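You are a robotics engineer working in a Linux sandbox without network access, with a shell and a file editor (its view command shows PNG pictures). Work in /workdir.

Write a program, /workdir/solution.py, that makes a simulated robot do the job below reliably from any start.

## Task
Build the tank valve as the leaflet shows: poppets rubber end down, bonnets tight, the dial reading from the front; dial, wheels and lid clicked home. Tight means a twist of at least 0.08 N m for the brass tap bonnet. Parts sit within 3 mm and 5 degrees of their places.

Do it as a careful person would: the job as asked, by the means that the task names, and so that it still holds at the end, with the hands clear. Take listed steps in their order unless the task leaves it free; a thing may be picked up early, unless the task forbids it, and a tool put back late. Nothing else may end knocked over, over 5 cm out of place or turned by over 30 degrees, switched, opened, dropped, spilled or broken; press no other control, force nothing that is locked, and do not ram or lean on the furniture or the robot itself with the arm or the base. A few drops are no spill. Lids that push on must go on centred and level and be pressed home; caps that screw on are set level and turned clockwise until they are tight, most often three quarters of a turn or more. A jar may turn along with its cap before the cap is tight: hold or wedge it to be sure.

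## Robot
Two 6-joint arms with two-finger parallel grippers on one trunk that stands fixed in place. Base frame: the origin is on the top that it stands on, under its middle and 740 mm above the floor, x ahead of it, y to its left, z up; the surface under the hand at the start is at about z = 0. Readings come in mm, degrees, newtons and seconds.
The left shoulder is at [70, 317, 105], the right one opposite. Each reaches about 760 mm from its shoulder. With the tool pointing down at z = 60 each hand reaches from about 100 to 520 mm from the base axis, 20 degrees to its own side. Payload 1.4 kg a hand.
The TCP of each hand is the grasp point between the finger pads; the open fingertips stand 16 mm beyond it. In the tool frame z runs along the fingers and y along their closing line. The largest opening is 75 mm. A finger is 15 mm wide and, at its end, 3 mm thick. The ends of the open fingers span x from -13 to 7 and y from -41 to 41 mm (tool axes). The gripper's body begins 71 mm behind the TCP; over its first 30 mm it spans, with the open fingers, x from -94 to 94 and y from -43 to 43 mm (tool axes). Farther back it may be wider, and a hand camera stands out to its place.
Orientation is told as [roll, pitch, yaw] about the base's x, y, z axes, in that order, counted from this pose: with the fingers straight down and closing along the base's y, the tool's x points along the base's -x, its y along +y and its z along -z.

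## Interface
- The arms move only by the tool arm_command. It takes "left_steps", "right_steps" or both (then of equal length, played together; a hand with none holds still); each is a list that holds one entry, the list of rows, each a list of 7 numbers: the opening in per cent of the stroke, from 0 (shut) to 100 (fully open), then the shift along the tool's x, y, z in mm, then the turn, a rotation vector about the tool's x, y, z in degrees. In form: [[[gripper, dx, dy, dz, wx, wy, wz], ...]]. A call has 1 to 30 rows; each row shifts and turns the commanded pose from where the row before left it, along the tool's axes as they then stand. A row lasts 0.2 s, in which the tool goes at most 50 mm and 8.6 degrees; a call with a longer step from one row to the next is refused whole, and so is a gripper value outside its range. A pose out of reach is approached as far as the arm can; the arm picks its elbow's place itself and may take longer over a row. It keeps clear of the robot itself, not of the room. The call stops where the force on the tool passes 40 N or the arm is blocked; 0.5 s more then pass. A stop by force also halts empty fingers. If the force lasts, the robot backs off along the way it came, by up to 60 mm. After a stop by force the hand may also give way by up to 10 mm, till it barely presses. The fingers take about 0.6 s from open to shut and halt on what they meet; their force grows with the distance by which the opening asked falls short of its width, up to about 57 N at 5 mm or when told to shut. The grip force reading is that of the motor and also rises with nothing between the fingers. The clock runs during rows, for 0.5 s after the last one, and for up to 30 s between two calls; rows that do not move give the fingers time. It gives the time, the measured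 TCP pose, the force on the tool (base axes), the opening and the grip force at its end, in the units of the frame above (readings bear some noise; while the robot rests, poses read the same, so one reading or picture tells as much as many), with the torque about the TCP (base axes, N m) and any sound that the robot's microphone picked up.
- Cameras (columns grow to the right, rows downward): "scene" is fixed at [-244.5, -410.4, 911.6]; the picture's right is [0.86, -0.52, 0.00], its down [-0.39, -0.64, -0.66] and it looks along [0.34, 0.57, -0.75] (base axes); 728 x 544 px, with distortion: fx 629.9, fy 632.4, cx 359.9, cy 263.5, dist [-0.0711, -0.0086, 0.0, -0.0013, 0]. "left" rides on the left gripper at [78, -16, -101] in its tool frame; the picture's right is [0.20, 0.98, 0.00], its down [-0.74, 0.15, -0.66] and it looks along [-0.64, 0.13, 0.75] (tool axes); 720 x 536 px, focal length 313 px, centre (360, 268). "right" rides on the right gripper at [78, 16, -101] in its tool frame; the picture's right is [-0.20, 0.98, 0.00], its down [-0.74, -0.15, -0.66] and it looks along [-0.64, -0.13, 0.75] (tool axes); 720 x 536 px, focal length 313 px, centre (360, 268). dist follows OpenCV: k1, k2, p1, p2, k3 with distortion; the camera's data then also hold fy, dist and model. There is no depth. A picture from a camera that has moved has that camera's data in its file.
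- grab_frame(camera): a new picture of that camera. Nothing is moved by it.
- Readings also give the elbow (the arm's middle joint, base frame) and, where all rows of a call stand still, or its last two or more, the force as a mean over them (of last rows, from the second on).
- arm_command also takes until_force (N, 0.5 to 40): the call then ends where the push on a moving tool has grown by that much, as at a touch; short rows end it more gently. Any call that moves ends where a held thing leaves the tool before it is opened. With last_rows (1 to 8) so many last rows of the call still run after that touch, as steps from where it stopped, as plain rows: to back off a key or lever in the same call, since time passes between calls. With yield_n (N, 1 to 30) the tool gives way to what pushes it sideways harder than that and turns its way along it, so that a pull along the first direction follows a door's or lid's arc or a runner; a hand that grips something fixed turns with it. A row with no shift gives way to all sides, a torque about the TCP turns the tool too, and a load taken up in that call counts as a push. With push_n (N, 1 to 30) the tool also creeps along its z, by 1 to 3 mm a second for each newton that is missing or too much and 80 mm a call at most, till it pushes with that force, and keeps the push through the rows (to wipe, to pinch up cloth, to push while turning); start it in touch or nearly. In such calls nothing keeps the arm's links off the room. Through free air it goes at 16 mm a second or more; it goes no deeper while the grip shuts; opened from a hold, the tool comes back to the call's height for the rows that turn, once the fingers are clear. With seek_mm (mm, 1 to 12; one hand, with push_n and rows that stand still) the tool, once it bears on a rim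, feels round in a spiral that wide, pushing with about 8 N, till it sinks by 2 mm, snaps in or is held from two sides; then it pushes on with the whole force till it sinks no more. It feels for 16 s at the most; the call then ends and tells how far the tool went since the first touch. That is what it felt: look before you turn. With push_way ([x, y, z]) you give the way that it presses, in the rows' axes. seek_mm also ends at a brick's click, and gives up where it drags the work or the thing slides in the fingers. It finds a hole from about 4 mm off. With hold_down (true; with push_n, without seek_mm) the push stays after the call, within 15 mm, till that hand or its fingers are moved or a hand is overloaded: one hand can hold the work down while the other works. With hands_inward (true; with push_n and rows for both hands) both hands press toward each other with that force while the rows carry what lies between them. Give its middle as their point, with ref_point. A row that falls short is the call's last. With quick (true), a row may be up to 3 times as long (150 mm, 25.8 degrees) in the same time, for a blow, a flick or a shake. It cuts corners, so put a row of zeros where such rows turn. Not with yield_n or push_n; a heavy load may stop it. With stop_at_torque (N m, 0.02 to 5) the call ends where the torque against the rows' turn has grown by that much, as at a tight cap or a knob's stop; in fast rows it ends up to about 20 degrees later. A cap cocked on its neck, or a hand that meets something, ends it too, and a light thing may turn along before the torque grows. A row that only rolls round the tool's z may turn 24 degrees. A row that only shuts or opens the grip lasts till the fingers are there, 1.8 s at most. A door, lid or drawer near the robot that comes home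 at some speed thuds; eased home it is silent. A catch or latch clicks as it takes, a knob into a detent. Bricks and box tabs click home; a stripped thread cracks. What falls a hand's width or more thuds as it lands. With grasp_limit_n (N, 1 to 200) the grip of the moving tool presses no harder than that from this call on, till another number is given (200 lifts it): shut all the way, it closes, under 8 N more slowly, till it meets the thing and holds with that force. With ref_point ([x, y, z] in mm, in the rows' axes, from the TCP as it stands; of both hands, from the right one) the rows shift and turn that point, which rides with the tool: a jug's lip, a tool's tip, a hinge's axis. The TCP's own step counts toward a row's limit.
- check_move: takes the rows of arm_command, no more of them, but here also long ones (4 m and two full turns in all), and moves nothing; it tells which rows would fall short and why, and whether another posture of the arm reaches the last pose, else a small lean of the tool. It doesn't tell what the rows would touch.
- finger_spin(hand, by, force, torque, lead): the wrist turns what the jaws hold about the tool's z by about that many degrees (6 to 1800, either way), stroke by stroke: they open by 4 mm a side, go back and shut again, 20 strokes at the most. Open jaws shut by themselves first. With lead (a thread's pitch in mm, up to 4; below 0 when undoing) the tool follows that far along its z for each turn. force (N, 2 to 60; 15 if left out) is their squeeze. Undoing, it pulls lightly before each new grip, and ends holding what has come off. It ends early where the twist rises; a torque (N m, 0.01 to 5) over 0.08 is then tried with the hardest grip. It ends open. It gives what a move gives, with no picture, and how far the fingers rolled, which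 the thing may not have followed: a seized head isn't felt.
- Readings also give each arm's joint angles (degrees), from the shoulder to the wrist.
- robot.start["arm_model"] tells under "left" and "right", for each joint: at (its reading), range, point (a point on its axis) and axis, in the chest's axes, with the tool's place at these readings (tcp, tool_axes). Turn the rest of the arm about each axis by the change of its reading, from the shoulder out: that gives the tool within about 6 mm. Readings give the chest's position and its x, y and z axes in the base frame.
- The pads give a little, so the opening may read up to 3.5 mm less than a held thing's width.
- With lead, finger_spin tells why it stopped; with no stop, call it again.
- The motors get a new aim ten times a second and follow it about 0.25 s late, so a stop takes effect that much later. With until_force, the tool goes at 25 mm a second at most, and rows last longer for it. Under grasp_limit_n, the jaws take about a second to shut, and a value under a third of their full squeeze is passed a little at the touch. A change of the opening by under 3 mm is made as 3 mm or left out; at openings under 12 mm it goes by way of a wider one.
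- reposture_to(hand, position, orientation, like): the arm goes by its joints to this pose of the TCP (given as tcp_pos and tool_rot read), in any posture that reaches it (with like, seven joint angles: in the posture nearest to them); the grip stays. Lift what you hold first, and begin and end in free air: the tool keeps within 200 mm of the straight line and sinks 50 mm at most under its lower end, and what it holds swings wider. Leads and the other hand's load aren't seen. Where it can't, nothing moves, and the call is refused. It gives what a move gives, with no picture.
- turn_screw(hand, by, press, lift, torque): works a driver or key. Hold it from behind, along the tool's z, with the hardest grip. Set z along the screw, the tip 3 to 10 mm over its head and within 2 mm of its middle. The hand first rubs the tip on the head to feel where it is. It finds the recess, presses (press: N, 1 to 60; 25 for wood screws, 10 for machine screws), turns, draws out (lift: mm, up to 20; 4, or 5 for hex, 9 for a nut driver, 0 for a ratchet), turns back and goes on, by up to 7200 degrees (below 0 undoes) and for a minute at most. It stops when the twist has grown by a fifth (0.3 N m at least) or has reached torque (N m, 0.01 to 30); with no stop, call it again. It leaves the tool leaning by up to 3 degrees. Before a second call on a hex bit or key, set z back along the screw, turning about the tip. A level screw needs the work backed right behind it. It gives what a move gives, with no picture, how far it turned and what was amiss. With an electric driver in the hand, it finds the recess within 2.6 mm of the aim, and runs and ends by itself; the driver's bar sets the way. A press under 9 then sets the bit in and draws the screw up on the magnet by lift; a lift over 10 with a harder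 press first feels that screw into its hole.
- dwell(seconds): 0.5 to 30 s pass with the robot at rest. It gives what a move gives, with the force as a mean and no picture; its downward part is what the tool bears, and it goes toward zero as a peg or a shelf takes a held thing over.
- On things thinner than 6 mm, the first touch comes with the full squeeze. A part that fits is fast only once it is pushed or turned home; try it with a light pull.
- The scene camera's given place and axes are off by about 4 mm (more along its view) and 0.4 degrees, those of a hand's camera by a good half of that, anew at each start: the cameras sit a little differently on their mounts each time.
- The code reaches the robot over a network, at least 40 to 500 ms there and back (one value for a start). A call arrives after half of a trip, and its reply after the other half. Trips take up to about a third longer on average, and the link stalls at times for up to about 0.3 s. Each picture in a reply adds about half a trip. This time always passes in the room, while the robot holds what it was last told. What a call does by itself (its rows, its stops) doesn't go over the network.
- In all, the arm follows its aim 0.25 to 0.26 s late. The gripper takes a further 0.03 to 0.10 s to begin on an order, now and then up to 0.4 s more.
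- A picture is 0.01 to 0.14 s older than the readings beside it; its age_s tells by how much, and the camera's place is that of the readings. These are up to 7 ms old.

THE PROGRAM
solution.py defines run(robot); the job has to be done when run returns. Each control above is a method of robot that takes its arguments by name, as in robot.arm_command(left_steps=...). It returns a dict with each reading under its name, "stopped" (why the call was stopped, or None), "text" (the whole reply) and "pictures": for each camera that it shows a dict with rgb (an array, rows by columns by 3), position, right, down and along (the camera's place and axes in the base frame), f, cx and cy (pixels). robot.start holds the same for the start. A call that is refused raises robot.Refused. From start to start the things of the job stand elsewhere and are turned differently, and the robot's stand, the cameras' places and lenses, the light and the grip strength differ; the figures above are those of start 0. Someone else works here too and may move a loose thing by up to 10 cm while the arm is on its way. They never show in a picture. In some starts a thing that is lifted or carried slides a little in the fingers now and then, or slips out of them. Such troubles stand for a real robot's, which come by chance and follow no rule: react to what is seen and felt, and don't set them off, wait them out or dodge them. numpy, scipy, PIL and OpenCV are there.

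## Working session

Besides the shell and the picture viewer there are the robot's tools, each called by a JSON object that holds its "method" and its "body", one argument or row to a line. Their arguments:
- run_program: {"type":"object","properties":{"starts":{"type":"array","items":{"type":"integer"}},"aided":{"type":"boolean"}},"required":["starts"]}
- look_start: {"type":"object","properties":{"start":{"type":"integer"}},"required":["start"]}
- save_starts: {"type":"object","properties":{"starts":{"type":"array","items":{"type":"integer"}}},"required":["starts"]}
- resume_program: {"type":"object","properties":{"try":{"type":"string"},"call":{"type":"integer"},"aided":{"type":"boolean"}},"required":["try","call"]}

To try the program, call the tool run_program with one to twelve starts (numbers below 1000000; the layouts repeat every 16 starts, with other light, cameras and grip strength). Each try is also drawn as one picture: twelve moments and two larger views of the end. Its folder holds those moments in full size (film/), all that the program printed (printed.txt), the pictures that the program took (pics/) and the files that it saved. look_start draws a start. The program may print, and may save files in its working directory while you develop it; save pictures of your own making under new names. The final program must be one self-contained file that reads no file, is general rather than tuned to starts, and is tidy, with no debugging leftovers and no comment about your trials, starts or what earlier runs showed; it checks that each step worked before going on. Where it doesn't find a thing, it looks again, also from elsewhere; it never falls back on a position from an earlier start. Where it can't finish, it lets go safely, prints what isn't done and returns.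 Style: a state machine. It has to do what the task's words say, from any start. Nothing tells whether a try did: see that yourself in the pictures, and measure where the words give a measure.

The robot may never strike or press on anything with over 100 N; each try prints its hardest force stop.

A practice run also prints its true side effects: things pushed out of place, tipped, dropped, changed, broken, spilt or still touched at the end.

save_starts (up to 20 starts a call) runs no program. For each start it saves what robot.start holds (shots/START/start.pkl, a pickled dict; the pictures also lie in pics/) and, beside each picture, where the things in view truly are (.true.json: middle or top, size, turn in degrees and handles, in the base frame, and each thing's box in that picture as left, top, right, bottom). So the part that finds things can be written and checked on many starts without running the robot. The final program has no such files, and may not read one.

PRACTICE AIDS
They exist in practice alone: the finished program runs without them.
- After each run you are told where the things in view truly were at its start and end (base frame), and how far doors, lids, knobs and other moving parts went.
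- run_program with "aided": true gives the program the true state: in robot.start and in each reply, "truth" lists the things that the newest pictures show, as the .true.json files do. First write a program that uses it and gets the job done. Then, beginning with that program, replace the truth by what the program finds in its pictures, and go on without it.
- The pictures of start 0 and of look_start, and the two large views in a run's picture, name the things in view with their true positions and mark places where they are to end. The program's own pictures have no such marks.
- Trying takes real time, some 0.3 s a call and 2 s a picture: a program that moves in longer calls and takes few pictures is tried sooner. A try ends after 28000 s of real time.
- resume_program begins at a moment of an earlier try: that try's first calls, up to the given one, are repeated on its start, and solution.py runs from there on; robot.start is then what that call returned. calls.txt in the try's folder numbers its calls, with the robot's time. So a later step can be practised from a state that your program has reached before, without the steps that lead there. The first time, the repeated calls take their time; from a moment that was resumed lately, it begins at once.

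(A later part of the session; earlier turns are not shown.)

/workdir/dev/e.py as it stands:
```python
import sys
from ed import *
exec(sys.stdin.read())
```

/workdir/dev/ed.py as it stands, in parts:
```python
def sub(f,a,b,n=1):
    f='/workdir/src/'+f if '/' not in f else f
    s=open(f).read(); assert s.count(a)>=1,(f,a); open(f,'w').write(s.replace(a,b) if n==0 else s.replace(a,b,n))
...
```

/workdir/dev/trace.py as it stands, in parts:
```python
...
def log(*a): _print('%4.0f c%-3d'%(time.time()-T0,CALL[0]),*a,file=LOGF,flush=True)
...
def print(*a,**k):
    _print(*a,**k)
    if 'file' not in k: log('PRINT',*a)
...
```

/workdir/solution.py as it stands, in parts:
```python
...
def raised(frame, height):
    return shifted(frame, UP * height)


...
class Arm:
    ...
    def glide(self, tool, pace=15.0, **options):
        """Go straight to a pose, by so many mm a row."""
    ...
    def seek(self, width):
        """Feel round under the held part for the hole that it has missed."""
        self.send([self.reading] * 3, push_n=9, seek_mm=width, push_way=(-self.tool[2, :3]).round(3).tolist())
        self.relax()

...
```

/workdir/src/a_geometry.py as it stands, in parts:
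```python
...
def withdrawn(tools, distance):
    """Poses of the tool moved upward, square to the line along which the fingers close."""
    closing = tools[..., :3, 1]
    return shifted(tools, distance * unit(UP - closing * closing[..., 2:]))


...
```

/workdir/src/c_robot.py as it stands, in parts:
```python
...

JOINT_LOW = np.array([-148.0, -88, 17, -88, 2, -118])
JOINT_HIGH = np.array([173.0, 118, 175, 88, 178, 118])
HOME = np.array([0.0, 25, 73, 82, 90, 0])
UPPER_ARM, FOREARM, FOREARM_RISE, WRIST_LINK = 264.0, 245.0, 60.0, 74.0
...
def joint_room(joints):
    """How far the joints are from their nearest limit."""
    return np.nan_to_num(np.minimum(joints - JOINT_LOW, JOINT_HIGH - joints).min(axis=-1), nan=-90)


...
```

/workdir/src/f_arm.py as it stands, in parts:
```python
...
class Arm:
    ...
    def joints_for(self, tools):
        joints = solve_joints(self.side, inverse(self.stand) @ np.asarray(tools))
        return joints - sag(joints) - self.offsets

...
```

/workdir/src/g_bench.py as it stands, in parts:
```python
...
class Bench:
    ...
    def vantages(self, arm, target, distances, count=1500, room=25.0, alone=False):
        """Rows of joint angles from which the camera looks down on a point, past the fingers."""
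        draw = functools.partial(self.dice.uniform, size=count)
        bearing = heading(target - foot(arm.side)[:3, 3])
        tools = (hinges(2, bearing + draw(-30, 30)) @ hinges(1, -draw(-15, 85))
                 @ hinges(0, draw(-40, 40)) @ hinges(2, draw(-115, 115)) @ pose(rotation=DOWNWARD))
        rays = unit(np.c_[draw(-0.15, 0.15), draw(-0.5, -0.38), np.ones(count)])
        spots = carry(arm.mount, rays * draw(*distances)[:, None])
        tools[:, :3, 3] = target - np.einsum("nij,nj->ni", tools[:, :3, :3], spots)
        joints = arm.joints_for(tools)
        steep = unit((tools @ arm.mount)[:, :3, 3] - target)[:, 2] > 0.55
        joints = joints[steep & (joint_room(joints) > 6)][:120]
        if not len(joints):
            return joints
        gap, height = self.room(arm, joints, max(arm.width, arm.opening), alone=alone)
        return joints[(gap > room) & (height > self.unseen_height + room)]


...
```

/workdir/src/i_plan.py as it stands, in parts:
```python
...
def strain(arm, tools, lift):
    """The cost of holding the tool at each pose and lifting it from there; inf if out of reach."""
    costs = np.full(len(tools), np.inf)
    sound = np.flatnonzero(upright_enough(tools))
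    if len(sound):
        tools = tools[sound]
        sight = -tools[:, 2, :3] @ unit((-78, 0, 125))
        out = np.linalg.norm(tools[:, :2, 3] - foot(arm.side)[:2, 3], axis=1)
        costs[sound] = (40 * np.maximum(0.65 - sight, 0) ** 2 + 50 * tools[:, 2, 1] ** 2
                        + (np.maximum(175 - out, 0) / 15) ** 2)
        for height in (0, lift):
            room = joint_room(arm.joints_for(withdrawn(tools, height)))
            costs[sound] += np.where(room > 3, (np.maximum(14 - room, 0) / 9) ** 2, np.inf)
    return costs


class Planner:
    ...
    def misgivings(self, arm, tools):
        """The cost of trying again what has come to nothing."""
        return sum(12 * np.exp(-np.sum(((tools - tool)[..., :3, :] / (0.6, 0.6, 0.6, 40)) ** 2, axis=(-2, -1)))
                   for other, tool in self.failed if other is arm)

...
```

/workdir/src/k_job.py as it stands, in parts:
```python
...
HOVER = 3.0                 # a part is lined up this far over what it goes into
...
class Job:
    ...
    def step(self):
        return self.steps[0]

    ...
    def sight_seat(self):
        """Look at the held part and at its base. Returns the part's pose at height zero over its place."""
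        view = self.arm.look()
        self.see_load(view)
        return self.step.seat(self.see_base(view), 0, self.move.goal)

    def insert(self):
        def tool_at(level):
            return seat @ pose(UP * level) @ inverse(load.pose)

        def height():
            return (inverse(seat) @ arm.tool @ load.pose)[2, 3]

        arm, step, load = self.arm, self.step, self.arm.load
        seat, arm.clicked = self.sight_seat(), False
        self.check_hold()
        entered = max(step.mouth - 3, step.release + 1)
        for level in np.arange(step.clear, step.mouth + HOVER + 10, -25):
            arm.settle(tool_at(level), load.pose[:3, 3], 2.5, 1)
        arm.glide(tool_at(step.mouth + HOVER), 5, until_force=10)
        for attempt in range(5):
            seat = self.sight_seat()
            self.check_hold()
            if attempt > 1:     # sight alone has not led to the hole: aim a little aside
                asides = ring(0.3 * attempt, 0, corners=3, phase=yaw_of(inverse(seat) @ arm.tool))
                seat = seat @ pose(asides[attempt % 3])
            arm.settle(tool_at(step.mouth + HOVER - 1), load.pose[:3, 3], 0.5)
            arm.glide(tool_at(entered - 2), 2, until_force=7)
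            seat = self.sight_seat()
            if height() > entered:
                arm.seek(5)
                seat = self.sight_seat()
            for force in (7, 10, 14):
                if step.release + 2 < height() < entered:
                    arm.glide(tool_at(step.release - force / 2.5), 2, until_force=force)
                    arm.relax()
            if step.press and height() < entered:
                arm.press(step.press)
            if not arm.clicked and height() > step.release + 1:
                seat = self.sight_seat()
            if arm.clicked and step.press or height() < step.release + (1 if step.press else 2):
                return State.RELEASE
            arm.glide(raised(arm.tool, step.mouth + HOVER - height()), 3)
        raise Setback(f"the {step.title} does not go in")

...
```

```bash
cd /workdir; awk '{c=substr($2,2)+0} c>=229 && c<=262' runs/029_start167/log.txt | grep -v "in hand\|base off" | cut -c6-200
```

```text
c229       arm l 3 {'grasp_limit_n': 57.0} t499 tcp [305.6, 257.8, 23.2] F [-0.3, -0.5, 0.7] w 24.4
c229            lag mm [-0.2  0.3  0.1]
c230       arm l 5  t501 tcp [305.6, 257.1, 66.4] F [0.2, 0.3, -1.0] w 24.4
c230            lag mm [-0.5 -0.6 -1.6]
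c231    load bonnet q0.69 196 at [308.5 256.   57.2] tilt 88.9 yaw 81.9
c231 CARRY
c232       arm l 19  t506 tcp [389.2, 120.3, 88.9] F [-1.0, 0.6, -1.6] w 24.4
c233       arm l 18  t511 tcp [318.6, -129.4, 133.6] F [0.3, 0.8, 0.0] w 24.4
c233            lag mm [-0.9  0.2  1.2]
c234       dwe l 0 {'seconds': 0.5} t512 tcp [318.6, -129.4, 133.4] F [-0.9, -0.2, 0.7] w 24.4
c234 INSERT
c235    load bonnet q0.74 210 at [ 329.1 -126.1  127.1] tilt 1.2 yaw 0.1
c235    base valve q0.73 744 at [316.1 -99.2  38.5] tilt 0.2 yaw 0.1
c235       over seat [ -1.1   0.1 110.9  -0.5   1.4   0. ]
c236       arm l 4 {'until_force': 10} t513 tcp [319.9, -129.6, 115.2] F [-0.6, 0.0, -0.1] w 24.4
c236            lag mm [ 0.8 -0.  -0.1]
c237    load bonnet q0.74 209 at [ 330.8 -126.2  109.2] tilt 1.1 yaw 0.7
c237    base valve q0.74 946 at [ 315.2 -100.4   38.5] tilt 0.3 yaw 0.1
c237       over seat [ 1.6  1.4 92.9  0.3  1.3  0.6]
c238       arm l 1  t514 tcp [317.9, -130.7, 111.9] F [0.4, -1.8, -0.8] w 24.4
c238            lag mm [ 0.1  0.  -2.3]
c239       arm l 1  t515 tcp [317.9, -131.4, 113.5] F [-0.1, 0.6, -1.2] w 24.4
c239            lag mm [ 0.1 -0.7 -0.7]
c240       arm l 1  t516 tcp [317.9, -130.8, 115.2] F [0.3, -0.4, -0.9] w 24.4
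c240            lag mm [ 0.1 -0.1  1. ]
c241       arm l 5 {'until_force': 7} t518 tcp [318.3, -130.4, 111.2] F [0.4, -1.5, 1.8] w 24.4
c241            lag mm [0.5 0.3 4. ]
c242    load bonnet q0.77 191 at [ 329.5 -127.1  105.5] tilt 0.3 yaw 0.3
c242    base valve q0.74 941 at [ 314.5 -100.9   38.4] tilt 0.2 yaw -0.1
c242       over seat [ 1.2  0.8 89.4  0.2  0.4  0.3]
c243       arm l 3 {'push_n': 9, 'seek_mm': 5} t535 tcp [325.8, -120.1, 107.2] F [-0.4, -0.6, 6.2] w 24.4 the left tool went since the first touch: [5.5, 9.5, -1.5]
c243            lag mm [ 7.5 10.3 -4. ]
c244       arm l 1  t536 tcp [324.8, -118.6, 107.7] F [0.0, 0.4, 5.1] w 24.4
c244            lag mm [-0.9  1.7 -1.6]
c245    load bonnet q0.75 185 at [ 336.2 -115.4  102.5] tilt 4.9 yaw 1.6
c245    base valve q0.51 905 at [315.  -99.8  37.2] tilt 0.7 yaw -0.5
c245       over seat [ 7.7 10.6 88.  -4.4 -3.4  1.4]
c246    load bonnet q0.75 185 at [ 336.2 -115.4  102.5] tilt 4.9 yaw 1.6
c246    base valve q0.53 912 at [315.  -99.9  37.2] tilt 0.7 yaw -0.4
c246       over seat [ 7.7 10.7 88.  -4.2 -3.5  1.5]
c247       arm l 2  t537 tcp [323.1, -115.6, 108.1] F [0.9, 0.7, 4.1] w 24.4
c247            lag mm [-1.8  3.  -4.6]
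c248    load bonnet q0.75 196 at [ 334.5 -112.4  102.8] tilt 3.0 yaw 1.5
c248    base valve q0.50 951 at [315.3 -99.8  37.7] tilt 0.7 yaw -0.4
c248       over seat [ 5.4 14.  87.7 -2.2 -2.9  1.4]
c249       arm l 2  t538 tcp [318.5, -125.1, 109.8] F [1.0, 2.3, 2.1] w 24.4
c249            lag mm [-0.2  5.2 -3.2]
c250       arm l 1  t539 tcp [317.1, -129.2, 110.8] F [1.1, -0.1, 2.8] w 24.4
c250            lag mm [-1.6  1.1 -2.2]
c251       arm l 1  t540 tcp [317.7, -129.4, 110.9] F [-0.7, -0.2, 2.9] w 24.4
c251            lag mm [-1.   0.9 -2.1]
c252       arm l 1  t541 tcp [318.0, -131.8, 111.5] F [-0.2, -0.9, 1.6] w 24.4
c252            lag mm [-0.7 -1.5 -1.5]
c253       arm l 1  t542 tcp [317.8, -131.7, 111.8] F [0.3, -2.7, 0.9] w 24.4
c253            lag mm [-0.9 -1.4 -1.2]
c254       arm l 4 {'until_force': 7} t543 tcp [319.1, -130.9, 110.3] F [-0.9, 0.4, 4.3] w 24.4
c254            lag mm [ 0.5 -0.6  4.3]
c255    load bonnet q0.78 180 at [ 330.3 -127.6  104.6] tilt 0.4 yaw 0.7
c255    base valve q0.52 928 at [315.8 -99.7  38.2] tilt 0.3 yaw 0.1
c255       over seat [ 0.3 -0.8 88.9 -0.6 -0.4  0.6]
c256       arm l 3 {'push_n': 9, 'seek_mm': 5} t560 tcp [323.8, -129.3, 107.7] F [-0.1, 2.8, 6.8] w 24.4 the left tool went since the first touch: [7.5, 4.0, -0.6]
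c256            lag mm [ 4.7  1.6 -2.6]
c257       arm l 1  t561 tcp [323.2, -129.5, 108.6] F [-0.2, 1.4, 5.8] w 24.4
c257            lag mm [-0.6 -1.1 -1.4]
c258    load bonnet q0.82 170 at [ 334.7 -126.2  103.6] tilt 3.3 yaw 2.0
c258    base valve q0.39 892 at [315.2 -99.7  37. ] tilt 1.5 yaw -0.5
c258       over seat [ 5.3 -0.1 89.1 -0.3 -4.7  1.9]
c259    load bonnet q0.80 170 at [ 334.7 -126.2  103.6] tilt 3.4 yaw 1.9
c259    base valve q0.38 895 at [315.3 -99.6  37.1] tilt 1.5 yaw -0.4
c259       over seat [ 5.3 -0.1 89.1 -0.2 -4.7  1.8]
c260       arm l 2  t563 tcp [321.1, -130.5, 109.1] F [0.2, 2.1, 3.5] w 24.4
c260            lag mm [-2.1 -1.  -3.4]
c261    load bonnet q0.78 174 at [ 332.5 -127.2  103.9] tilt 2.2 yaw 1.5
c261    base valve q0.38 872 at [315.9 -99.4  37.3] tilt 1.1 yaw -0.4
c261       over seat [ 2.4 -1.4 88.9 -0.3 -3.1  1.5]
c262       arm l 1  t564 tcp [320.2, -129.5, 110.3] F [1.2, -0.1, 3.5] w 24.4
c262            lag mm [ 0.1 -0.9 -2.4]
```

```bash
cd /workdir; cat > dev/ins.py <<'E'
import re,sys,glob,numpy as np
rows=[];tot={}
for f in sorted(sum([glob.glob('/workdir/runs/%s_start*/log.txt'%r) for r in sys.argv[1:]],[])):
    L=open(f).read().split('\n'); step=None; seat=None; pend=None; ins=False
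    for l in L:
        m=re.search(r'MOVE (.*) (left|right) cost .* tilt (\d+)/(\d+) w (\S+)',l)
        if m: step=m.group(1); tilt=int(m.group(4)); w=m.group(5)
        if l.endswith(' INSERT'): n=0; k=(step.split()[-1],tilt>30); tot.setdefault(k,[0,0]); tot[k][0]+=1
        m=re.search(r'over seat \[(.*)\]',l)
        if m:
            seat=np.array(m.group(1).split(),float)
            if pend: print(*pend,'-> %5.1f %5.1f'%(np.hypot(*seat[:2]),seat[2])); pend=None
        if 'seek_mm' in l:
            n+=1; tot[k][1]+=n==1
            pend=(f.split('/')[-2],l.split()[1],step.ljust(15),'tilt %2d'%tilt,'try',n,'off %.1f z %.1f'%(np.hypot(*seat[:2]),seat[2]),re.search(r'first touch: (\[.*?\])',l).group(1) if 'first touch: [' in l else '', (l.split('stopped')[1][22:60] if 'stopped' in l else ''))
print(tot)
E
python3 dev/ins.py 025 027 029 | cut -c1-170
```

```text
025_start138 c454 red wheel       tilt 15 try 1 off 0.7 z 102.2 [-0.5, -0.7, -3.0]  ->   2.2  94.3
025_start143 c195 right bonnet    tilt 45 try 1 off 3.0 z 91.0 [5.8, 1.7, -0.3]  ->   9.1  91.6
025_start143 c322 dial            tilt 23 try 1 off 0.3 z 79.7 [0.4, 0.1, -1.1]  it sank and bears again, or is held f ->   0.1  73.1
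025_start143 c375 green wheel     tilt 15 try 1 off 1.0 z 103.0 [-1.0, 0.3, -8.8] : it sank and bears again, or is held  ->   0.3  93.6
025_start144 c357 green wheel     tilt  0 try 1 off 0.2 z 101.7 [0.0, 0.4, -7.8]  it sank and bears again, or is held f ->   0.4  93.7
025_start144 c418 right hose stub tilt  8 try 1 off 1.2 z 117.5 [3.7, -2.5, 0.1]  ->   3.2 112.4
025_start145 c399 green wheel     tilt 23 try 1 off 0.7 z 102.6 [2.4, 1.2, -9.5] : it sank and bears again, or is held  ->   2.5  93.2
025_start146 c103 left bonnet     tilt 15 try 1 off 1.3 z 90.6 [0.2, 0.4, -2.7]  ->   0.4  77.0
025_start146 c358 green wheel     tilt 23 try 1 off 2.3 z 104.3 [-1.0, -1.6, -9.6]  it sank and bears again, or is held f ->   0.4  94.3
025_start146 c400 left hose stub  tilt 22 try 1 off 2.2 z 115.2 [-2.4, -2.3, -34.7] : it sank and bears again, or is held  ->   1.5  78.6
025_start148 c102 left bonnet     tilt  8 try 1 off 0.9 z 89.8 [0.2, -0.3, -2.9]  ->   1.2  77.0
025_start148 c307 dial            tilt 23 try 1 off 0.2 z 80.7 [-0.1, 0.2, -4.8]  it sank and bears again, or is held f ->   0.1  75.7
025_start149 c350 green wheel     tilt 15 try 1 off 0.3 z 101.7 [0.3, 0.1, -3.9]  ->   0.5  95.3
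025_start150 c356 green wheel     tilt  8 try 1 off 0.4 z 101.8 [0.6, -0.8, 0.0]  ->   0.4  94.3
025_start151 c509 right hose stub tilt 45 try 1 off 0.9 z 118.6 [-1.8, -10.8, -5.1]  ->   8.8 112.6
025_start151 c521 right hose stub tilt 45 try 2 off 2.9 z 114.3 [1.5, -9.8, -1.9]  ->  11.5  76.9
025_start151 c548 lid             tilt 22 try 1 off 1.4 z 115.6 [0.1, -1.8, -9.7]  it sank and bears again, or is held f ->   3.1 107.7
025_start152 c184 right bonnet    tilt 52 try 1 off 2.5 z 90.1 [4.5, 4.0, -0.9]  ->   9.0  90.3
025_start153 c56 left poppet     tilt  8 try 1 off 0.3 z 74.1 [1.1, 1.2, -0.3]  ->   1.2  61.9
025_start153 c113 left bonnet     tilt 23 try 1 off 3.0 z 89.8 [-0.5, 1.0, -2.1]  ->   0.6  77.1
025_start153 c214 right bonnet    tilt 45 try 1 off 0.7 z 87.7 [-0.8, 0.0, -1.3]  ->   0.2  78.0
027_start154 c628 right hose stub tilt 38 try 1 off 1.1 z 113.2 [-3.4, -1.6, -1.0]  ->   0.5  87.1
027_start155 c207 right bonnet    tilt 52 try 1 off 2.3 z 90.3 [1.0, -3.0, -13.8] : it sank and bears again, or is held  ->   0.2  77.3
027_start155 c313 dial            tilt  8 try 1 off 0.7 z 80.0 [0.8, -0.7, 0.0]  ->   0.4  75.4
027_start155 c452 right hose stub tilt 15 try 1 off 1.6 z 116.5 [0.5, 1.9, -0.1]  ->   3.8 116.5
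027_start156 c474 lid             tilt 30 try 1 off 1.1 z 114.7 [-2.9, -0.6, -3.2]  ->   2.5 111.2
027_start159 c414 right hose stub tilt 15 try 1 off 2.0 z 113.1 [-0.3, 2.6, -0.5]  ->   1.9  76.7
027_start161 c415 left hose stub  tilt 15 try 1 off 2.8 z 116.8 [0.7, -0.1, -0.7]  ->   4.9 117.5
027_start162 c353 green wheel     tilt 23 try 1 off 0.5 z 102.7 [-0.3, 0.4, -7.0]  it sank and bears again, or is held f ->   0.8  95.5
027_start163 c194 right bonnet    tilt 52 try 1 off 1.5 z 89.7 [-8.3, 6.8, -0.7]  ->   9.2  89.2
027_start163 c207 right bonnet    tilt 52 try 2 off 2.7 z 89.6 [6.9, -1.7, 0.3]  ->  11.6  90.5
027_start163 c221 right bonnet    tilt 52 try 3 off 2.0 z 89.8 [5.3, -10.9, -1.3]  ->  14.4  87.0
027_start163 c234 right bonnet    tilt 52 try 4 off 1.5 z 90.1 [5.5, -8.0, -0.6]  ->  10.5  89.9
027_start163 c247 right bonnet    tilt 52 try 5 off 3.3 z 89.7 [-5.3, 8.1, -0.8]  ->   8.6  87.9
027_start163 c274 right bonnet    tilt  8 try 1 off 1.4 z 90.4 [0.4, 0.4, -12.4] : it sank and bears again, or is held  ->   1.5  77.7
027_start163 c377 dial            tilt 23 try 1 off 0.9 z 80.4 [0.3, 1.3, -0.4]  ->   3.9  76.0
027_start163 c487 right hose stub tilt  8 try 1 off 1.9 z 116.4 [0.3, -0.6, -37.4] : it sank and bears again, or is held  ->   0.9  78.8
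027_start164 c405 right hose stub tilt 15 try 1 off 0.8 z 113.4 [-1.5, -0.7, 0.0]  ->   2.7  79.3
027_start165 c334 green wheel     tilt 15 try 1 off 0.4 z 101.8 [0.0, -0.6, -8.0] : it sank and bears again, or is held  ->   0.1  93.7
029_start166 c495 right hose stub tilt  7 try 1 off 1.9 z 117.0 [1.0, 0.1, 0.5]  ->   2.0  78.8
029_start167 c243 right bonnet    tilt 60 try 1 off 1.4 z 89.4 [5.5, 9.5, -1.5]  ->  13.1  88.0
029_start167 c256 right bonnet    tilt 60 try 2 off 0.9 z 88.9 [7.5, 4.0, -0.6]  ->   5.3  89.1
029_start167 c269 right bonnet    tilt 60 try 3 off 4.6 z 89.2 [5.0, 7.8, -1.7]  ->  13.6  88.0
029_start167 c283 right bonnet    tilt 60 try 4 off 0.6 z 89.4 [8.0, 7.9, -1.0]  ->  11.2  88.7
029_start167 c297 right bonnet    tilt 60 try 5 off 3.9 z 89.5 [7.0, 1.1, -0.9]  ->   9.3  88.8
029_start167 c501 green wheel     tilt 15 try 1 off 1.5 z 103.7 [0.6, -1.2, -7.1] : it sank and bears again, or is held  ->   0.6  96.4
029_start168 c221 right bonnet    tilt 52 try 1 off 3.8 z 90.1 [5.9, 5.4, -1.2]  ->  11.3  89.1
029_start168 c425 housing         tilt 15 try 1 off 1.1 z 45.0 [0.7, -0.4, -0.1]  ->   1.1  41.3
029_start169 c109 right poppet    tilt  8 try 1 off 0.7 z 74.0 [2.4, 0.3, -1.2]  ->   2.2  61.4
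029_start169 c376 red wheel       tilt  8 try 1 off 0.5 z 102.6 [0.3, -0.3, -8.1] : it sank and bears again, or is held  ->   0.2  94.1
029_start170 c106 right poppet    tilt 23 try 1 off 2.2 z 74.3 [-0.7, 1.4, -0.7]  ->   2.2  61.5
029_start170 c131 left bonnet     tilt 15 try 1 off 1.4 z 90.0 [-0.6, 1.5, -12.9] : it sank and bears again, or is held  ->   0.3  77.0
029_start170 c310 right bonnet    tilt 45 try 1 off 2.8 z 89.5 [-7.2, 3.7, -0.9]  ->  12.7  90.0
029_start170 c325 right bonnet    tilt 45 try 2 off 1.8 z 88.5 [-0.7, -0.5, -2.2]  ->   1.6  77.2
029_start170 c508 dial            tilt 23 try 1 off 0.7 z 81.1 [-0.8, 0.8, -0.3]  ->   0.3  75.6
029_start170 c535 red wheel       tilt 15 try 1 off 0.6 z 101.7 [-0.6, 0.6, -0.2]  ->   0.3  94.0
029_start170 c563 green wheel     tilt 30 try 1 off 1.1 z 101.7 [-0.9, -0.6, -0.8]  ->   0.7  93.9
029_start172 c257 right bonnet    tilt 45 try 1 off 0.8 z 89.5 [-1.0, -0.2, -1.9]  it sank and bears again, or is held f ->   0.4  77.1
029_start172 c460 green wheel     tilt 15 try 1 off 0.9 z 103.1 [-0.7, 0.0, -8.4]  it sank and bears again, or is held f ->   0.3  93.9
029_start173 c451 red wheel       tilt 15 try 1 off 0.4 z 101.2 [1.1, -0.5, -0.1]  ->   4.4  94.6
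029_start173 c476 green wheel     tilt  8 try 1 off 0.7 z 102.4 [0.5, 0.1, -8.0]  it sank and bears again, or is held f ->   0.2  93.9
029_start174 c233 right bonnet    tilt 52 try 1 off 3.3 z 89.8 [-2.3, -2.0, -5.6]  it sank and bears again, or is held f ->  11.6  84.5
029_start174 c249 right bonnet    tilt 52 try 2 off 0.8 z 89.9 [-7.9, -0.1, -0.6]  ->   9.4  89.3
029_start174 c264 right bonnet    tilt 52 try 3 off 3.8 z 89.1 [-4.6, -1.2, -0.6]  ->   5.8  89.3
029_start174 c278 right bonnet    tilt 52 try 4 off 3.0 z 89.9 [-3.0, 0.1, -1.2]  ->   9.6  88.4
029_start174 c291 right bonnet    tilt 52 try 5 off 2.9 z 89.6 [-4.0, -1.1, -0.9]  ->   9.7  89.5
029_start174 c345 right bonnet    tilt  0 try 1 off 0.7 z 89.6 [-0.2, 1.7, -12.6] : it sank and bears again, or is held  ->   0.2  76.3
029_start174 c479 red wheel       tilt  0 try 1 off 1.4 z 102.5 [0.9, -1.2, -0.1]  ->   5.6 103.0
029_start174 c489 red wheel       tilt  0 try 2 off 1.6 z 103.1 [0.9, -1.2, -0.2]  ->   5.1 103.2
029_start174 c575 left hose stub  tilt  7 try 1 off 1.5 z 118.1 [-4.9, -1.6, -36.7] : it sank and bears again, or is held  ->   1.6  78.4
029_start175 c128 left bonnet     tilt 45 try 1 off 1.0 z 87.3 [0.3, 0.7, -2.2]  ->   0.7  77.1
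029_start175 c342 dial            tilt 23 try 1 off 0.2 z 80.6 [0.6, -0.8, 0.0]  ->   0.2  75.7
029_start175 c397 green wheel     tilt 15 try 1 off 0.3 z 102.5 [-0.9, 1.0, -0.3]  ->   0.2  94.8
029_start176 c483 left hose stub  tilt  8 try 1 off 1.4 z 116.9 [0.8, 2.6, 0.3]  ->   4.8 117.3
{('poppet', False): [71, 3], ('bonnet', False): [34, 6], ('bonnet', True): [40, 11], ('rotor', False): [34, 0], ('dial', False): [34, 6], ('wheel', False): [68, 18], ('ho
```

```bash
cd /workdir; python3 dev/e.py <<'E'
sub('c_robot.py','JOINT_LOW = np.array([-148.0, -88, 17, -88, 2, -118])','JOINT_LOW = np.array([-148.0, -88, 26, -88, 2, -118])      # an elbow that is nearly straight misreads forces')
sub('i_plan.py','''        return sum(12 * np.exp(-np.sum(((tools - tool)[..., :3, :] / (0.6, 0.6, 0.6, 40)) ** 2, axis=(-2, -1)))
                   for other, tool in self.failed if other is arm)''','''        times = sum(np.exp(-np.sum(((tools - tool)[..., :3, :] / (0.6, 0.6, 0.6, 40)) ** 2, axis=(-2, -1)))
                    for other, tool in self.failed if other is arm)
        return 6 * times * (1 + times)''')
sub('k_job.py','''        arm.glide(tool_at(step.mouth + HOVER), 5, until_force=10)
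        for attempt in range(5):
            seat = self.sight_seat()''','''        for attempt in range(5):
            arm.glide(tool_at(step.mouth + HOVER), 5, until_force=10)
            seat = self.sight_seat()''')
sub('k_job.py','''            if height() > entered:
                arm.seek(5)''','''            if height() > entered and arm.tool[2, 2] < -0.77:   # a hand that leans more slides off as it feels round
                arm.seek(5)''')
sub('k_job.py','''            arm.glide(raised(arm.tool, step.mouth + HOVER - height()), 3)
        raise''','''            arm.glide(raised(arm.tool, step.mouth + HOVER + 10 - height()), 4)
            seat = self.sight_seat()
        raise''')
E
dev/build.sh; awk 'length>120' solution.py; sed -n 1,200p dev/g1.py | head -70; cat dev/g9.py
```

```text
2597 solution.py
from lib import *
from multiprocessing import Pool
K={k.name:k for k in list(KINDS.values())+[VALVE,STAND]}
def setup(st):
    r=FakeRobot(st); arms=[Arm(r,'left'),Arm(r,'right')]; b=Bench(arms)
    for a in arms: a.joints=PARKED.copy(); a.sightings=[0]*7
    b.things+=[Thing(K[n],p,K[n] in (VALVE,LEAFLET)) for n,p in pickle.load(open('/workdir/dev/layouts.pkl','rb'))[st] if K[n] is not STAND]; b.valve=b.things[1]
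    b.ground=[t.pose[:2,3] for t in b.things[2:] if t.kind is not LEAFLET]
    return b
def describe(step,m):
    tp=m.start@m.grip.tool; tq=m.goal@m.grip.tool
    return f'  {step.title:16s} {m.thing.kind.name[:7]} {m.arm.name:5s} cost {m.cost:5.1f} from {m.thing.pose[:2,3].round()} tilt {angle_between(tp[:3,2],-UP):.0f}/{angle_between(tq[:3,2],-UP):.0f} w {m.grip.width} bite {m.grip.bite} {"" if m.final else "RELAY "+str(m.goal[:3,3].round())+" %.0f>%.0f"%(angle_between(m.start[:3,2],UP),angle_between(m.goal[:3,2],UP))}'
def do_step(b,P,step,out,only=None):
    """returns the number of moves, 0 if none"""
    for k in range(8):
        th=[only] if only else b.find(step.kind)
        t=time.time(); m=step.kind is HOUSING and not only and P.rescue(step,LEAFLET_STEPS[9:]) or P.plan(step,th)
        if m is None: out.append(f'  {step.title}: NO PLAN {[to_step(x.pose) for x in th]} {time.time()-t:.1f}s'); break
        if not m.final or m.cost>15 or time.time()-t>3 or only: out.append(describe(step,m)+f' {time.time()-t:.1f}s')
        m.thing.pose=m.goal
        if m.final: m.thing.seated=True; m.thing.pose=step.seat(b.base(step).pose,step.home,m.goal); return k+1
    th[0].pose=step.seat(b.base(step).pose,step.home); th[0].seated=True; return 0
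def go(st):
    b=setup(st); P=Planner(b); out=[f'== {st} valve {to_step(b.valve.pose)}']
    for step in LEAFLET_STEPS: do_step(b,P,step,out)
    return '\n'.join(out)
if __name__=='__main__':
    with Pool(2) as p:
        for o in p.imap(go,[int(a) for a in sys.argv[1:]] or range(16)): print(o)
from g1 import *
def go(a):
    st,seed=a; b=setup(st); P=Planner(b); out=[]; rng=np.random.default_rng(seed*100+st)
    sh=rng.normal(0,2.5,2)
    for t in b.things[1:]:
        t.pose=shifted(pose(t.middle)@flat(0,0,0,rng.normal(0,2)*(not t.seated))@pose(-t.middle)@t.pose,np.r_[sh+rng.normal(0,1.5,2),0])
    for arm in b.arms: arm.assume(rng.normal(0,1,17)*np.array(Calibration.ARM_SPREAD)*.8,np.array([0,-1.]))
    for step in LEAFLET_STEPS: do_step(b,P,step,out)
    return f'{st}/{seed}',[o for o in out if 'NO PLAN' in o or float(o.split('cost')[1].split()[0])>float(os.environ.get('C',65))]
if __name__=='__main__':
    n=int(sys.argv[1])
    with Pool(2) as p:
        for k,o in p.imap(go,[(st,s) for st in ([int(a) for a in sys.argv[2:]] or range(16)) for s in range(n)]):
            for l in o: print(k,l[:135],flush=True)
```

```bash
cd /workdir/dev; head -12 lib.py; time OMP_NUM_THREADS=1 C=55 timeout 560 python3 g9.py 3 2>&1 | tail -50
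```

```text
"""loads src/*.py into this namespace + dev helpers"""
import glob,json,pickle,os,sys,time
for _f in sorted(glob.glob('/workdir/src/*.py')):
    exec(compile(open(_f).read(),_f,'exec'))
np.set_printoptions(precision=2, suppress=True, linewidth=220)
def loadpic(f):
    d=json.load(open(f[:-4]+'.json')); d['rgb']=cv2.imread(f)[...,::-1].copy(); return d
def overlay(view,items,crop=None,sc=3,gamma=0.8,pad=12,size=None):
    """items: (shape, placed in camera frame[, colour])"""
    outs=[view.outline(it[0],it[1],gap=4/sc)[1] for it in items]
    if crop is None:
        a=np.vstack(outs)
0/0   right bonnet     bonnet left  cost  65.4 from [254. 499.] tilt 23/68 w 25 bite 4  0.5s
0/1   right bonnet     bonnet left  cost  65.1 from [253. 501.] tilt 23/68 w 25 bite 4  0.4s
0/2   right bonnet     bonnet left  cost  68.3 from [257. 499.] tilt 0/0 w 25 bite 4 RELAY [136. 510.  11.] 90>90 0.3s
3/0   right bonnet     bonnet left  cost  55.1 from [162. 265.] tilt 38/52 w 25 bite 4  0.4s
3/1   right bonnet     bonnet left  cost  55.5 from [161. 268.] tilt 38/52 w 25 bite 4  0.5s
3/2   right bonnet     bonnet left  cost  59.0 from [155. 268.] tilt 38/52 w 25 bite 4  0.5s
5/0   right bonnet     bonnet right cost  68.0 from [179.  21.] tilt 0/0 w 25 bite 4 RELAY [150. -74.  11.] 90>90 0.4s
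5/1   right bonnet     bonnet right cost  68.2 from [182.  30.] tilt 0/0 w 25 bite 4 RELAY [322.  14.  11.] 90>90 0.5s
8/0   right bonnet     bonnet left  cost  58.5 from [154. 406.] tilt 30/60 w 25 bite 4  0.4s
10/0   right bonnet     bonnet left  cost  68.7 from [ 119. -156.] tilt 15/15 w 25 bite 4 RELAY [218. -46.  11.] 90>90 0.3s
10/0   housing          hose st right cost  68.1 from [ 611. -128.] tilt 38/38 w 40 bite 2 RELAY [ 240. -210.    0.] 0>0 0.4s
10/0   housing: NO PLAN [array([749.98,  12.83,   0.  ,   0.  ,   0.  , -84.7 ])] 1.0s
10/0   right hose stub  hose st right cost 182.0 from [ 747. -121.] tilt 57/57 w 26 bite 4.0 RELAY [ 240. -210.    0.] 0>0 0.3s
10/1   right bonnet     bonnet left  cost  71.1 from [ 122. -156.] tilt 8/8 w 25 bite 4 RELAY [398. 104.  11.] 90>90 0.3s
10/1   housing          housing left  cost 124.2 from [754.  14.] tilt 68/68 w 3 bite 6 RELAY [ 240. -210.    0.] 0>0 0.8s
10/1   left hose stub: NO PLAN [array([ 612.95, -122.73,    0.  ,   -0.  ,   -0.  , -143.72]), array([ 750.49, -116.  ,    0.  ,   -0.  ,   
10/1   right hose stub: NO PLAN [array([ 750.49, -116.  ,    0.  ,   -0.  ,   -0.  , -117.32])] 0.1s
10/2   right bonnet     bonnet left  cost  69.1 from [ 122. -157.] tilt 15/15 w 25 bite 4 RELAY [232.  14.  11.] 90>90 0.3s
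10/2   housing          hose st right cost  71.8 from [ 611. -128.] tilt 38/38 w 40 bite 2 RELAY [ 240. -210.    0.] 0>0 0.4s
10/2   housing: NO PLAN [array([751.93,  11.55,   0.  ,   0.  ,   0.  , -77.84])] 0.9s
10/2   right hose stub  hose st right cost 182.3 from [ 747. -115.] tilt 57/57 w 26 bite 4.0 RELAY [ 240. -210.    0.] 0>0 0.2s
11/0   right bonnet     bonnet left  cost  69.1 from [233. 299.] tilt 15/15 w 25 bite 4 RELAY [254. 218.  11.] 90>90 0.4s
11/1   right bonnet     bonnet left  cost  69.1 from [236. 298.] tilt 0/0 w 25 bite 4 RELAY [248. 224.  11.] 90>90 0.3s
11/2   right bonnet     bonnet left  cost  70.9 from [232. 300.] tilt 8/8 w 25 bite 4 RELAY [308. 194.  11.] 90>90 0.4s
12/0   right bonnet     bonnet left  cost  70.4 from [359. 177.] tilt 0/0 w 25 bite 4 RELAY [360. 164.  11.] 90>90 0.4s
12/1   right bonnet     bonnet left  cost  70.4 from [356. 176.] tilt 0/0 w 25 bite 4 RELAY [420. 194.  11.] 90>90 0.4s
12/2   right bonnet     bonnet left  cost  70.0 from [360. 172.] tilt 0/0 w 25 bite 4 RELAY [308. 284.  11.] 90>90 0.4s
13/0   right bonnet     bonnet left  cost  68.3 from [152. 343.] tilt 30/60 w 25 bite 4  0.5s
13/1   right bonnet     bonnet left  cost  66.6 from [151. 351.] tilt 30/60 w 25 bite 4  0.3s
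13/2   right bonnet     bonnet left  cost  69.2 from [148. 348.] tilt 30/60 w 25 bite 4  0.3s
14/1   red wheel: NO PLAN [array([341.21, -86.09,   0.  ,   0.  ,   0.  ,  94.61])] 0.7s
real	2m54.897s
user	5m39.372s
sys	0m5.224s
```

```bash
cd /workdir; python3 dev/e.py <<'E'
sub('c_robot.py','JOINT_LOW = np.array([-148.0, -88, 26, -88, 2, -118])      # an elbow that is nearly straight misreads forces','JOINT_LOW = np.array([-148.0, -88, 17, -88, 2, -118])')
sub('i_plan.py','''            room = joint_room(arm.joints_for(withdrawn(tools, height)))
            costs[sound] += np.where(room > 3, (np.maximum(14 - room, 0) / 9) ** 2, np.inf)''','''            joints = arm.joints_for(withdrawn(tools, height))
            room, stretch = joint_room(joints), np.maximum(BENT_ELBOW - joints[:, 2], 0)
            costs[sound] += np.where(room > 3, (np.maximum(14 - room, 0) / 9) ** 2 + (stretch / 4) ** 2, np.inf)''')
sub('c_robot.py','''HOME = np''','''BENT_ELBOW = 40.0       # the straighter the elbow is than this, the more its friction reads as a force
HOME = np''')
sub('g_bench.py','''        joints = joints[steep & (joint_room(joints) > 6)][:120]''','''        joints = joints[steep & (joint_room(joints) > 6) & (joints[:, 2] > BENT_ELBOW)][:120]''')
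E
cd dev;  time OMP_NUM_THREADS=1 C=75 timeout 560 python3 g9.py 20 10 14 2>&1 | tail -70
```

```text
10/0   housing: NO PLAN [array([749.98,  12.83,   0.  ,   0.  ,   0.  , -84.7 ])] 0.9s
10/0   right hose stub  hose st right cost 183.9 from [ 747. -121.] tilt 57/57 w 26 bite 4.0 RELAY [ 240. -210.    0.] 0>0 0.2s
10/1   housing          housing left  cost 127.9 from [754.  14.] tilt 68/68 w 3 bite 6 RELAY [ 240. -210.    0.] 0>0 0.8s
10/1   left hose stub: NO PLAN [array([ 612.95, -122.73,    0.  ,   -0.  ,   -0.  , -143.72]), array([ 750.49, -116.  ,    0.  ,   -0.  ,   
10/1   right hose stub: NO PLAN [array([ 750.49, -116.  ,    0.  ,   -0.  ,   -0.  , -117.32])] 0.1s
10/2   housing: NO PLAN [array([751.93,  11.55,   0.  ,   0.  ,   0.  , -77.84])] 0.9s
10/2   right hose stub  hose st right cost 185.0 from [ 747. -115.] tilt 57/57 w 26 bite 4.0 RELAY [ 240. -210.    0.] 0>0 0.2s
10/3   housing          housing left  cost 124.2 from [753.  13.] tilt 68/68 w 3 bite 6 RELAY [180. -60.   0.] 0>0 1.2s
10/3   right hose stub  hose st right cost 182.1 from [ 751. -120.] tilt 57/57 w 26 bite 4.0 RELAY [ 240. -210.    0.] 0>0 0.3s
10/4   housing          housing left  cost 127.2 from [752.  16.] tilt 68/68 w 3 bite 6 RELAY [150. -60.   0.] 0>0 1.1s
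10/4   right hose stub  hose st right cost 169.3 from [ 746. -118.] tilt 57/57 w 26 bite 4.0 RELAY [ 240. -210.    0.] 0>0 0.2s
10/5   housing          housing left  cost 131.5 from [753.  12.] tilt 68/68 w 3 bite 6 RELAY [180. -60.   0.] 0>0 1.3s
10/5   right hose stub  hose st right cost 154.5 from [ 751. -119.] tilt 49/49 w 26 bite 4.0 RELAY [ 240. -210.    0.] 0>0 0.3s
10/6   housing: NO PLAN [array([757.97,  15.69,   0.  ,   0.  ,   0.  , -79.15])] 1.0s
10/6   right hose stub  hose st right cost 180.2 from [ 753. -114.] tilt 53/53 w 26 bite 4.0 RELAY [ 240. -210.    0.] 0>0 0.3s
10/7   housing          housing left  cost 131.6 from [749.  12.] tilt 68/68 w 3 bite 6 RELAY [180. -60.   0.] 0>0 1.2s
10/7   right hose stub  hose st right cost 160.5 from [ 748. -116.] tilt 53/53 w 26 bite 4.0 RELAY [ 240. -210.    0.] 0>0 0.3s
10/8   housing          housing left  cost 126.7 from [753.  12.] tilt 68/68 w 3 bite 6 RELAY [180. -60.   0.] 0>0 1.0s
10/8   right hose stub: NO PLAN [array([ 754.72, -119.03,    0.  ,   -0.  ,   -0.  , -119.32])] 0.1s
10/9   housing          housing left  cost 145.0 from [755.  10.] tilt 68/68 w 3 bite 6 RELAY [150. -60.   0.] 0>0 1.1s
10/9   right hose stub: NO PLAN [array([ 750.4 , -121.33,    0.  ,   -0.  ,   -0.  , -119.02])] 0.1s
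10/10   housing: NO PLAN [array([751.29,  14.79,   0.  ,   0.  ,   0.  , -79.17])] 1.0s
10/10   right hose stub  hose st right cost 154.7 from [ 744. -115.] tilt 49/49 w 26 bite 4.0 RELAY [ 240. -210.    0.] 0>0 0.3s
10/11   housing          housing left  cost 110.3 from [754.  14.] tilt 60/60 w 3 bite 6 RELAY [180. -60.   0.] 0>0 1.2s
10/11   right hose stub  hose st right cost 205.7 from [ 757. -113.] tilt 57/57 w 26 bite 4.0 RELAY [ 240. -210.    0.] 0>0 0.3s
10/12   housing          housing left  cost 124.6 from [758.   9.] tilt 68/68 w 3 bite 6 RELAY [180. -60.   0.] 0>0 1.1s
10/12   right hose stub  hose st right cost 189.8 from [ 754. -116.] tilt 57/57 w 26 bite 4.0 RELAY [ 240. -210.    0.] 0>0 0.2s
10/13   housing          hose st right cost  78.9 from [ 614. -122.] tilt 38/38 w 40 bite 2 RELAY [ 240. -210.    0.] 0>0 0.4s
10/13   housing          housing left  cost 127.9 from [753.  17.] tilt 68/68 w 3 bite 6 RELAY [180. -60.   0.] 0>0 1.1s
10/13   right hose stub  hose st right cost 154.7 from [ 747. -112.] tilt 49/49 w 26 bite 4.0 RELAY [ 240. -210.    0.] 0>0 0.3s
10/14   housing          housing left  cost 131.6 from [753.  11.] tilt 68/68 w 3 bite 6 RELAY [ 240. -210.    0.] 0>0 0.8s
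10/14   left hose stub   hose st right cost 128.3 from [ 750. -118.] tilt 53/53 w 26 bite 4.0 RELAY [ 240. -210.    0.] 0>0 0.5s
10/14   right hose stub: NO PLAN [array([ 613.7 , -126.33,    0.  ,   -0.  ,   -0.  , -137.62])] 0.2s
10/15   housing          housing left  cost 112.7 from [753.  15.] tilt 60/60 w 3 bite 6 RELAY [150. -60.   0.] 0>0 1.0s
10/15   right hose stub: NO PLAN [array([ 747.14, -112.69,    0.  ,   -0.  ,   -0.  , -119.57])] 0.1s
10/16   housing          housing left  cost 123.9 from [756.   9.] tilt 68/68 w 3 bite 6 RELAY [150. -60.   0.] 0>0 1.1s
10/16   right hose stub: NO PLAN [array([ 757.95, -118.33,    0.  ,   -0.  ,   -0.  , -117.09])] 0.1s
10/17   housing          housing left  cost 135.3 from [754.  13.] tilt 68/68 w 3 bite 6 RELAY [150. -60.   0.] 0>0 1.1s
10/17   right hose stub  hose st right cost 181.6 from [ 752. -119.] tilt 57/57 w 26 bite 4.0 RELAY [ 240. -210.    0.] 0>0 0.3s
10/18   housing          housing left  cost 108.5 from [756.  13.] tilt 60/60 w 3 bite 6 RELAY [ 240. -210.    0.] 0>0 0.9s
10/18   left hose stub   hose st right cost 141.3 from [ 752. -117.] tilt 57/57 w 26 bite 4.0 RELAY [ 240. -210.    0.] 0>0 0.5s
10/18   right hose stub: NO PLAN [array([ 619.75, -128.41,    0.  ,   -0.  ,   -0.  , -137.93])] 0.2s
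10/19   housing          hose st right cost  76.9 from [ 620. -126.] tilt 45/45 w 40 bite 4 RELAY [ 240. -210.    0.] 0>0 0.4s
10/19   housing: NO PLAN [array([756.44,  10.76,   0.  ,   0.  ,   0.  , -78.33])] 0.9s
10/19   right hose stub: NO PLAN [array([ 752.52, -117.96,    0.  ,   -0.  ,   -0.  , -119.64])] 0.1s
14/1   red wheel: NO PLAN [array([341.21, -86.09,   0.  ,   0.  ,   0.  ,  94.61])] 0.7s
14/4   red wheel: NO PLAN [array([338.9 , -87.37,   0.  ,   0.  ,   0.  ,  95.85])] 0.7s
14/8   red wheel: NO PLAN [array([340.54, -88.92,   0.  ,   0.  ,   0.  ,  97.  ])] 0.7s
14/10   red wheel: NO PLAN [array([336.73, -86.68,   0.  ,   0.  ,   0.  ,  96.79])] 0.8s
14/13   red wheel: NO PLAN [array([342.56, -85.34,   0.  ,   0.  ,   0.  ,  93.36])] 0.8s
14/14   red wheel: NO PLAN [array([344.4 , -83.51,   0.  ,   0.  ,   0.  ,  93.73])] 0.8s
14/15   red wheel: NO PLAN [array([340.17, -87.03,   0.  ,   0.  ,   0.  ,  95.17])] 0.7s
14/16   red wheel: NO PLAN [array([345.37, -81.  ,   0.  ,   0.  ,   0.  ,  95.91])] 0.8s
14/17   red wheel: NO PLAN [array([341.15, -87.49,   0.  ,   0.  ,   0.  ,  96.95])] 0.8s
14/19   red wheel: NO PLAN [array([340.95, -81.71,   0.  ,   0.  ,   0.  ,  97.21])] 0.7s
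real	2m38.248s
user	5m2.564s
sys	0m3.252s
```

```bash
cd /workdir; grep -h "MOVE red wheel" runs/*_start{14,158,174,142,126,110}/log.txt 2>/dev/null | cut -c1-170; ls runs | grep -E "start(14|158|174|142|126|110)$"; grep -n "confirm red" runs/029_start174/log.txt | cut -c1-200; ls runs/029_start174/pics | wc -l; ls runs/029_start174/pics | sed -n 1,6p; cat dev/show.py | head -30; cat dev/mont.py | head -20
```

```text
 584 c301 MOVE red wheel right cost 4.3 from [341.4 -83.6   8. ] tilt 0/0 w 33 bite 4 final
 823 c458 MOVE red wheel right cost 4.4 from [342.5 -83.6   8. ] tilt 0/0 w 33 bite 4 final
 523 c187 MOVE red wheel right cost 4.8 from [341.4 -84.2   8. ] tilt 0/0 w 33 bite 4 final
 507 c309 MOVE red wheel right cost 8.4 from [340.9 -84.3   8. ] tilt 0/0 w 33 bite 4 final
014_start14
019_start142
021_start142
027_start158
029_start174
1054: 826 c461    confirm red wheel True at [340.7 -85.7   8.5] tilt 0 yaw -39 doubt 1.0 scores [0.65, 0.65, 0.65, 0.64]
282
000_left.json
000_left.png
000_right.json
000_right.png
000_scene.json
000_scene.png
"""show.py run_dir [calls or a-b ...] : overlay the logged fits on the pictures"""
from lib import *
d=sys.argv[1]; F=pickle.load(open(d+'/fits.pkl','rb'))['fits']
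want=set(); size=int(os.environ.get('SZ',370)); R=os.environ.get('R')
for a in sys.argv[2:]:
    a=a.split('-'); want|=set(range(int(a[0]),int(a[-1])+1))
K={k.name:k for k in list(KINDS.values())+[VALVE]}; ims=[];labs=[]
for c,f in picfiles(d).items():
    if c not in want: continue
    v=View(loadpic(f)); fs=[x for x in F if x["call"]==c and x["kind"]]
    if fs: v.hand=[(gripper_shape(round(fs[0]['width'])),inverse(fs[0]['mount']),1.5)]
    items=[(K[x['kind']].shape,inverse(x['camera'])@x['pose'],(0,255,255) if x['tag']=='base' else (255,255,0)) for x in fs if not(os.environ.get('NOBASE') and x['tag']=='base')]
    main=[x for x in fs if x['tag']!='base']
    if main:
        p=carry(inverse(main[0]['camera'])@main[0]['pose'],K[main[0]['kind']].shape.middle); u=v.pixels(p); r=(float(R) if R else K[main[0]['kind']].shape.radius*1.1+22)*313/norm(p)
    else: u=np.array([360,200.]); r=float(R)*2 if R else 130
    crop=np.r_[np.clip(u-r,0,(700,516)),np.clip(u+r,20,(720,536))].astype(int)
    if os.environ.get('RAW'): items=[]
    ims.append(overlay(v,items,crop,size=size,gamma=.7)[::-1,::-1]); labs.append(f'{c} '+' '.join(f"{x['tag']} {x['q']:.2f}" for x in fs))
montage(ims,min(len(ims),1500//size),'v/a.png',labs)
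#!/usr/bin/env python3
"""mont.py out cols scale [--crop x0,y0,x1,y1] [--flip] files..."""
import sys,cv2,numpy as np,os
a=sys.argv[1:]; out,cols,sc=a[0],int(a[1]),float(a[2]); a=a[3:]
crop=None;flip=False
while a[0].startswith('--'):
    if a[0]=='--crop': crop=list(map(int,a[1].split(',')));a=a[2:]
    elif a[0]=='--flip': flip=True;a=a[1:]
ims=[]
for f in a:
    im=cv2.imread(f)
    if crop: im=im[crop[1]:crop[3],crop[0]:crop[2]]
    if flip: im=im[::-1,::-1]
    im=cv2.resize(im,None,fx=sc,fy=sc,interpolation=cv2.INTER_CUBIC if sc>1 else cv2.INTER_AREA)
    cv2.putText(im,os.path.basename(f)[:-4],(3,14),0,0.5,(0,255,255),1)
    ims.append(im)
H=max(i.shape[0] for i in ims);W=max(i.shape[1] for i in ims)
rows=(len(ims)+cols-1)//cols
M=np.zeros((rows*H,cols*W,3),np.uint8)
for k,i in enumerate(ims): M[k//cols*H:k//cols*H+i.shape[0],k%cols*W:k%cols*W+i.shape[1]]=i
```

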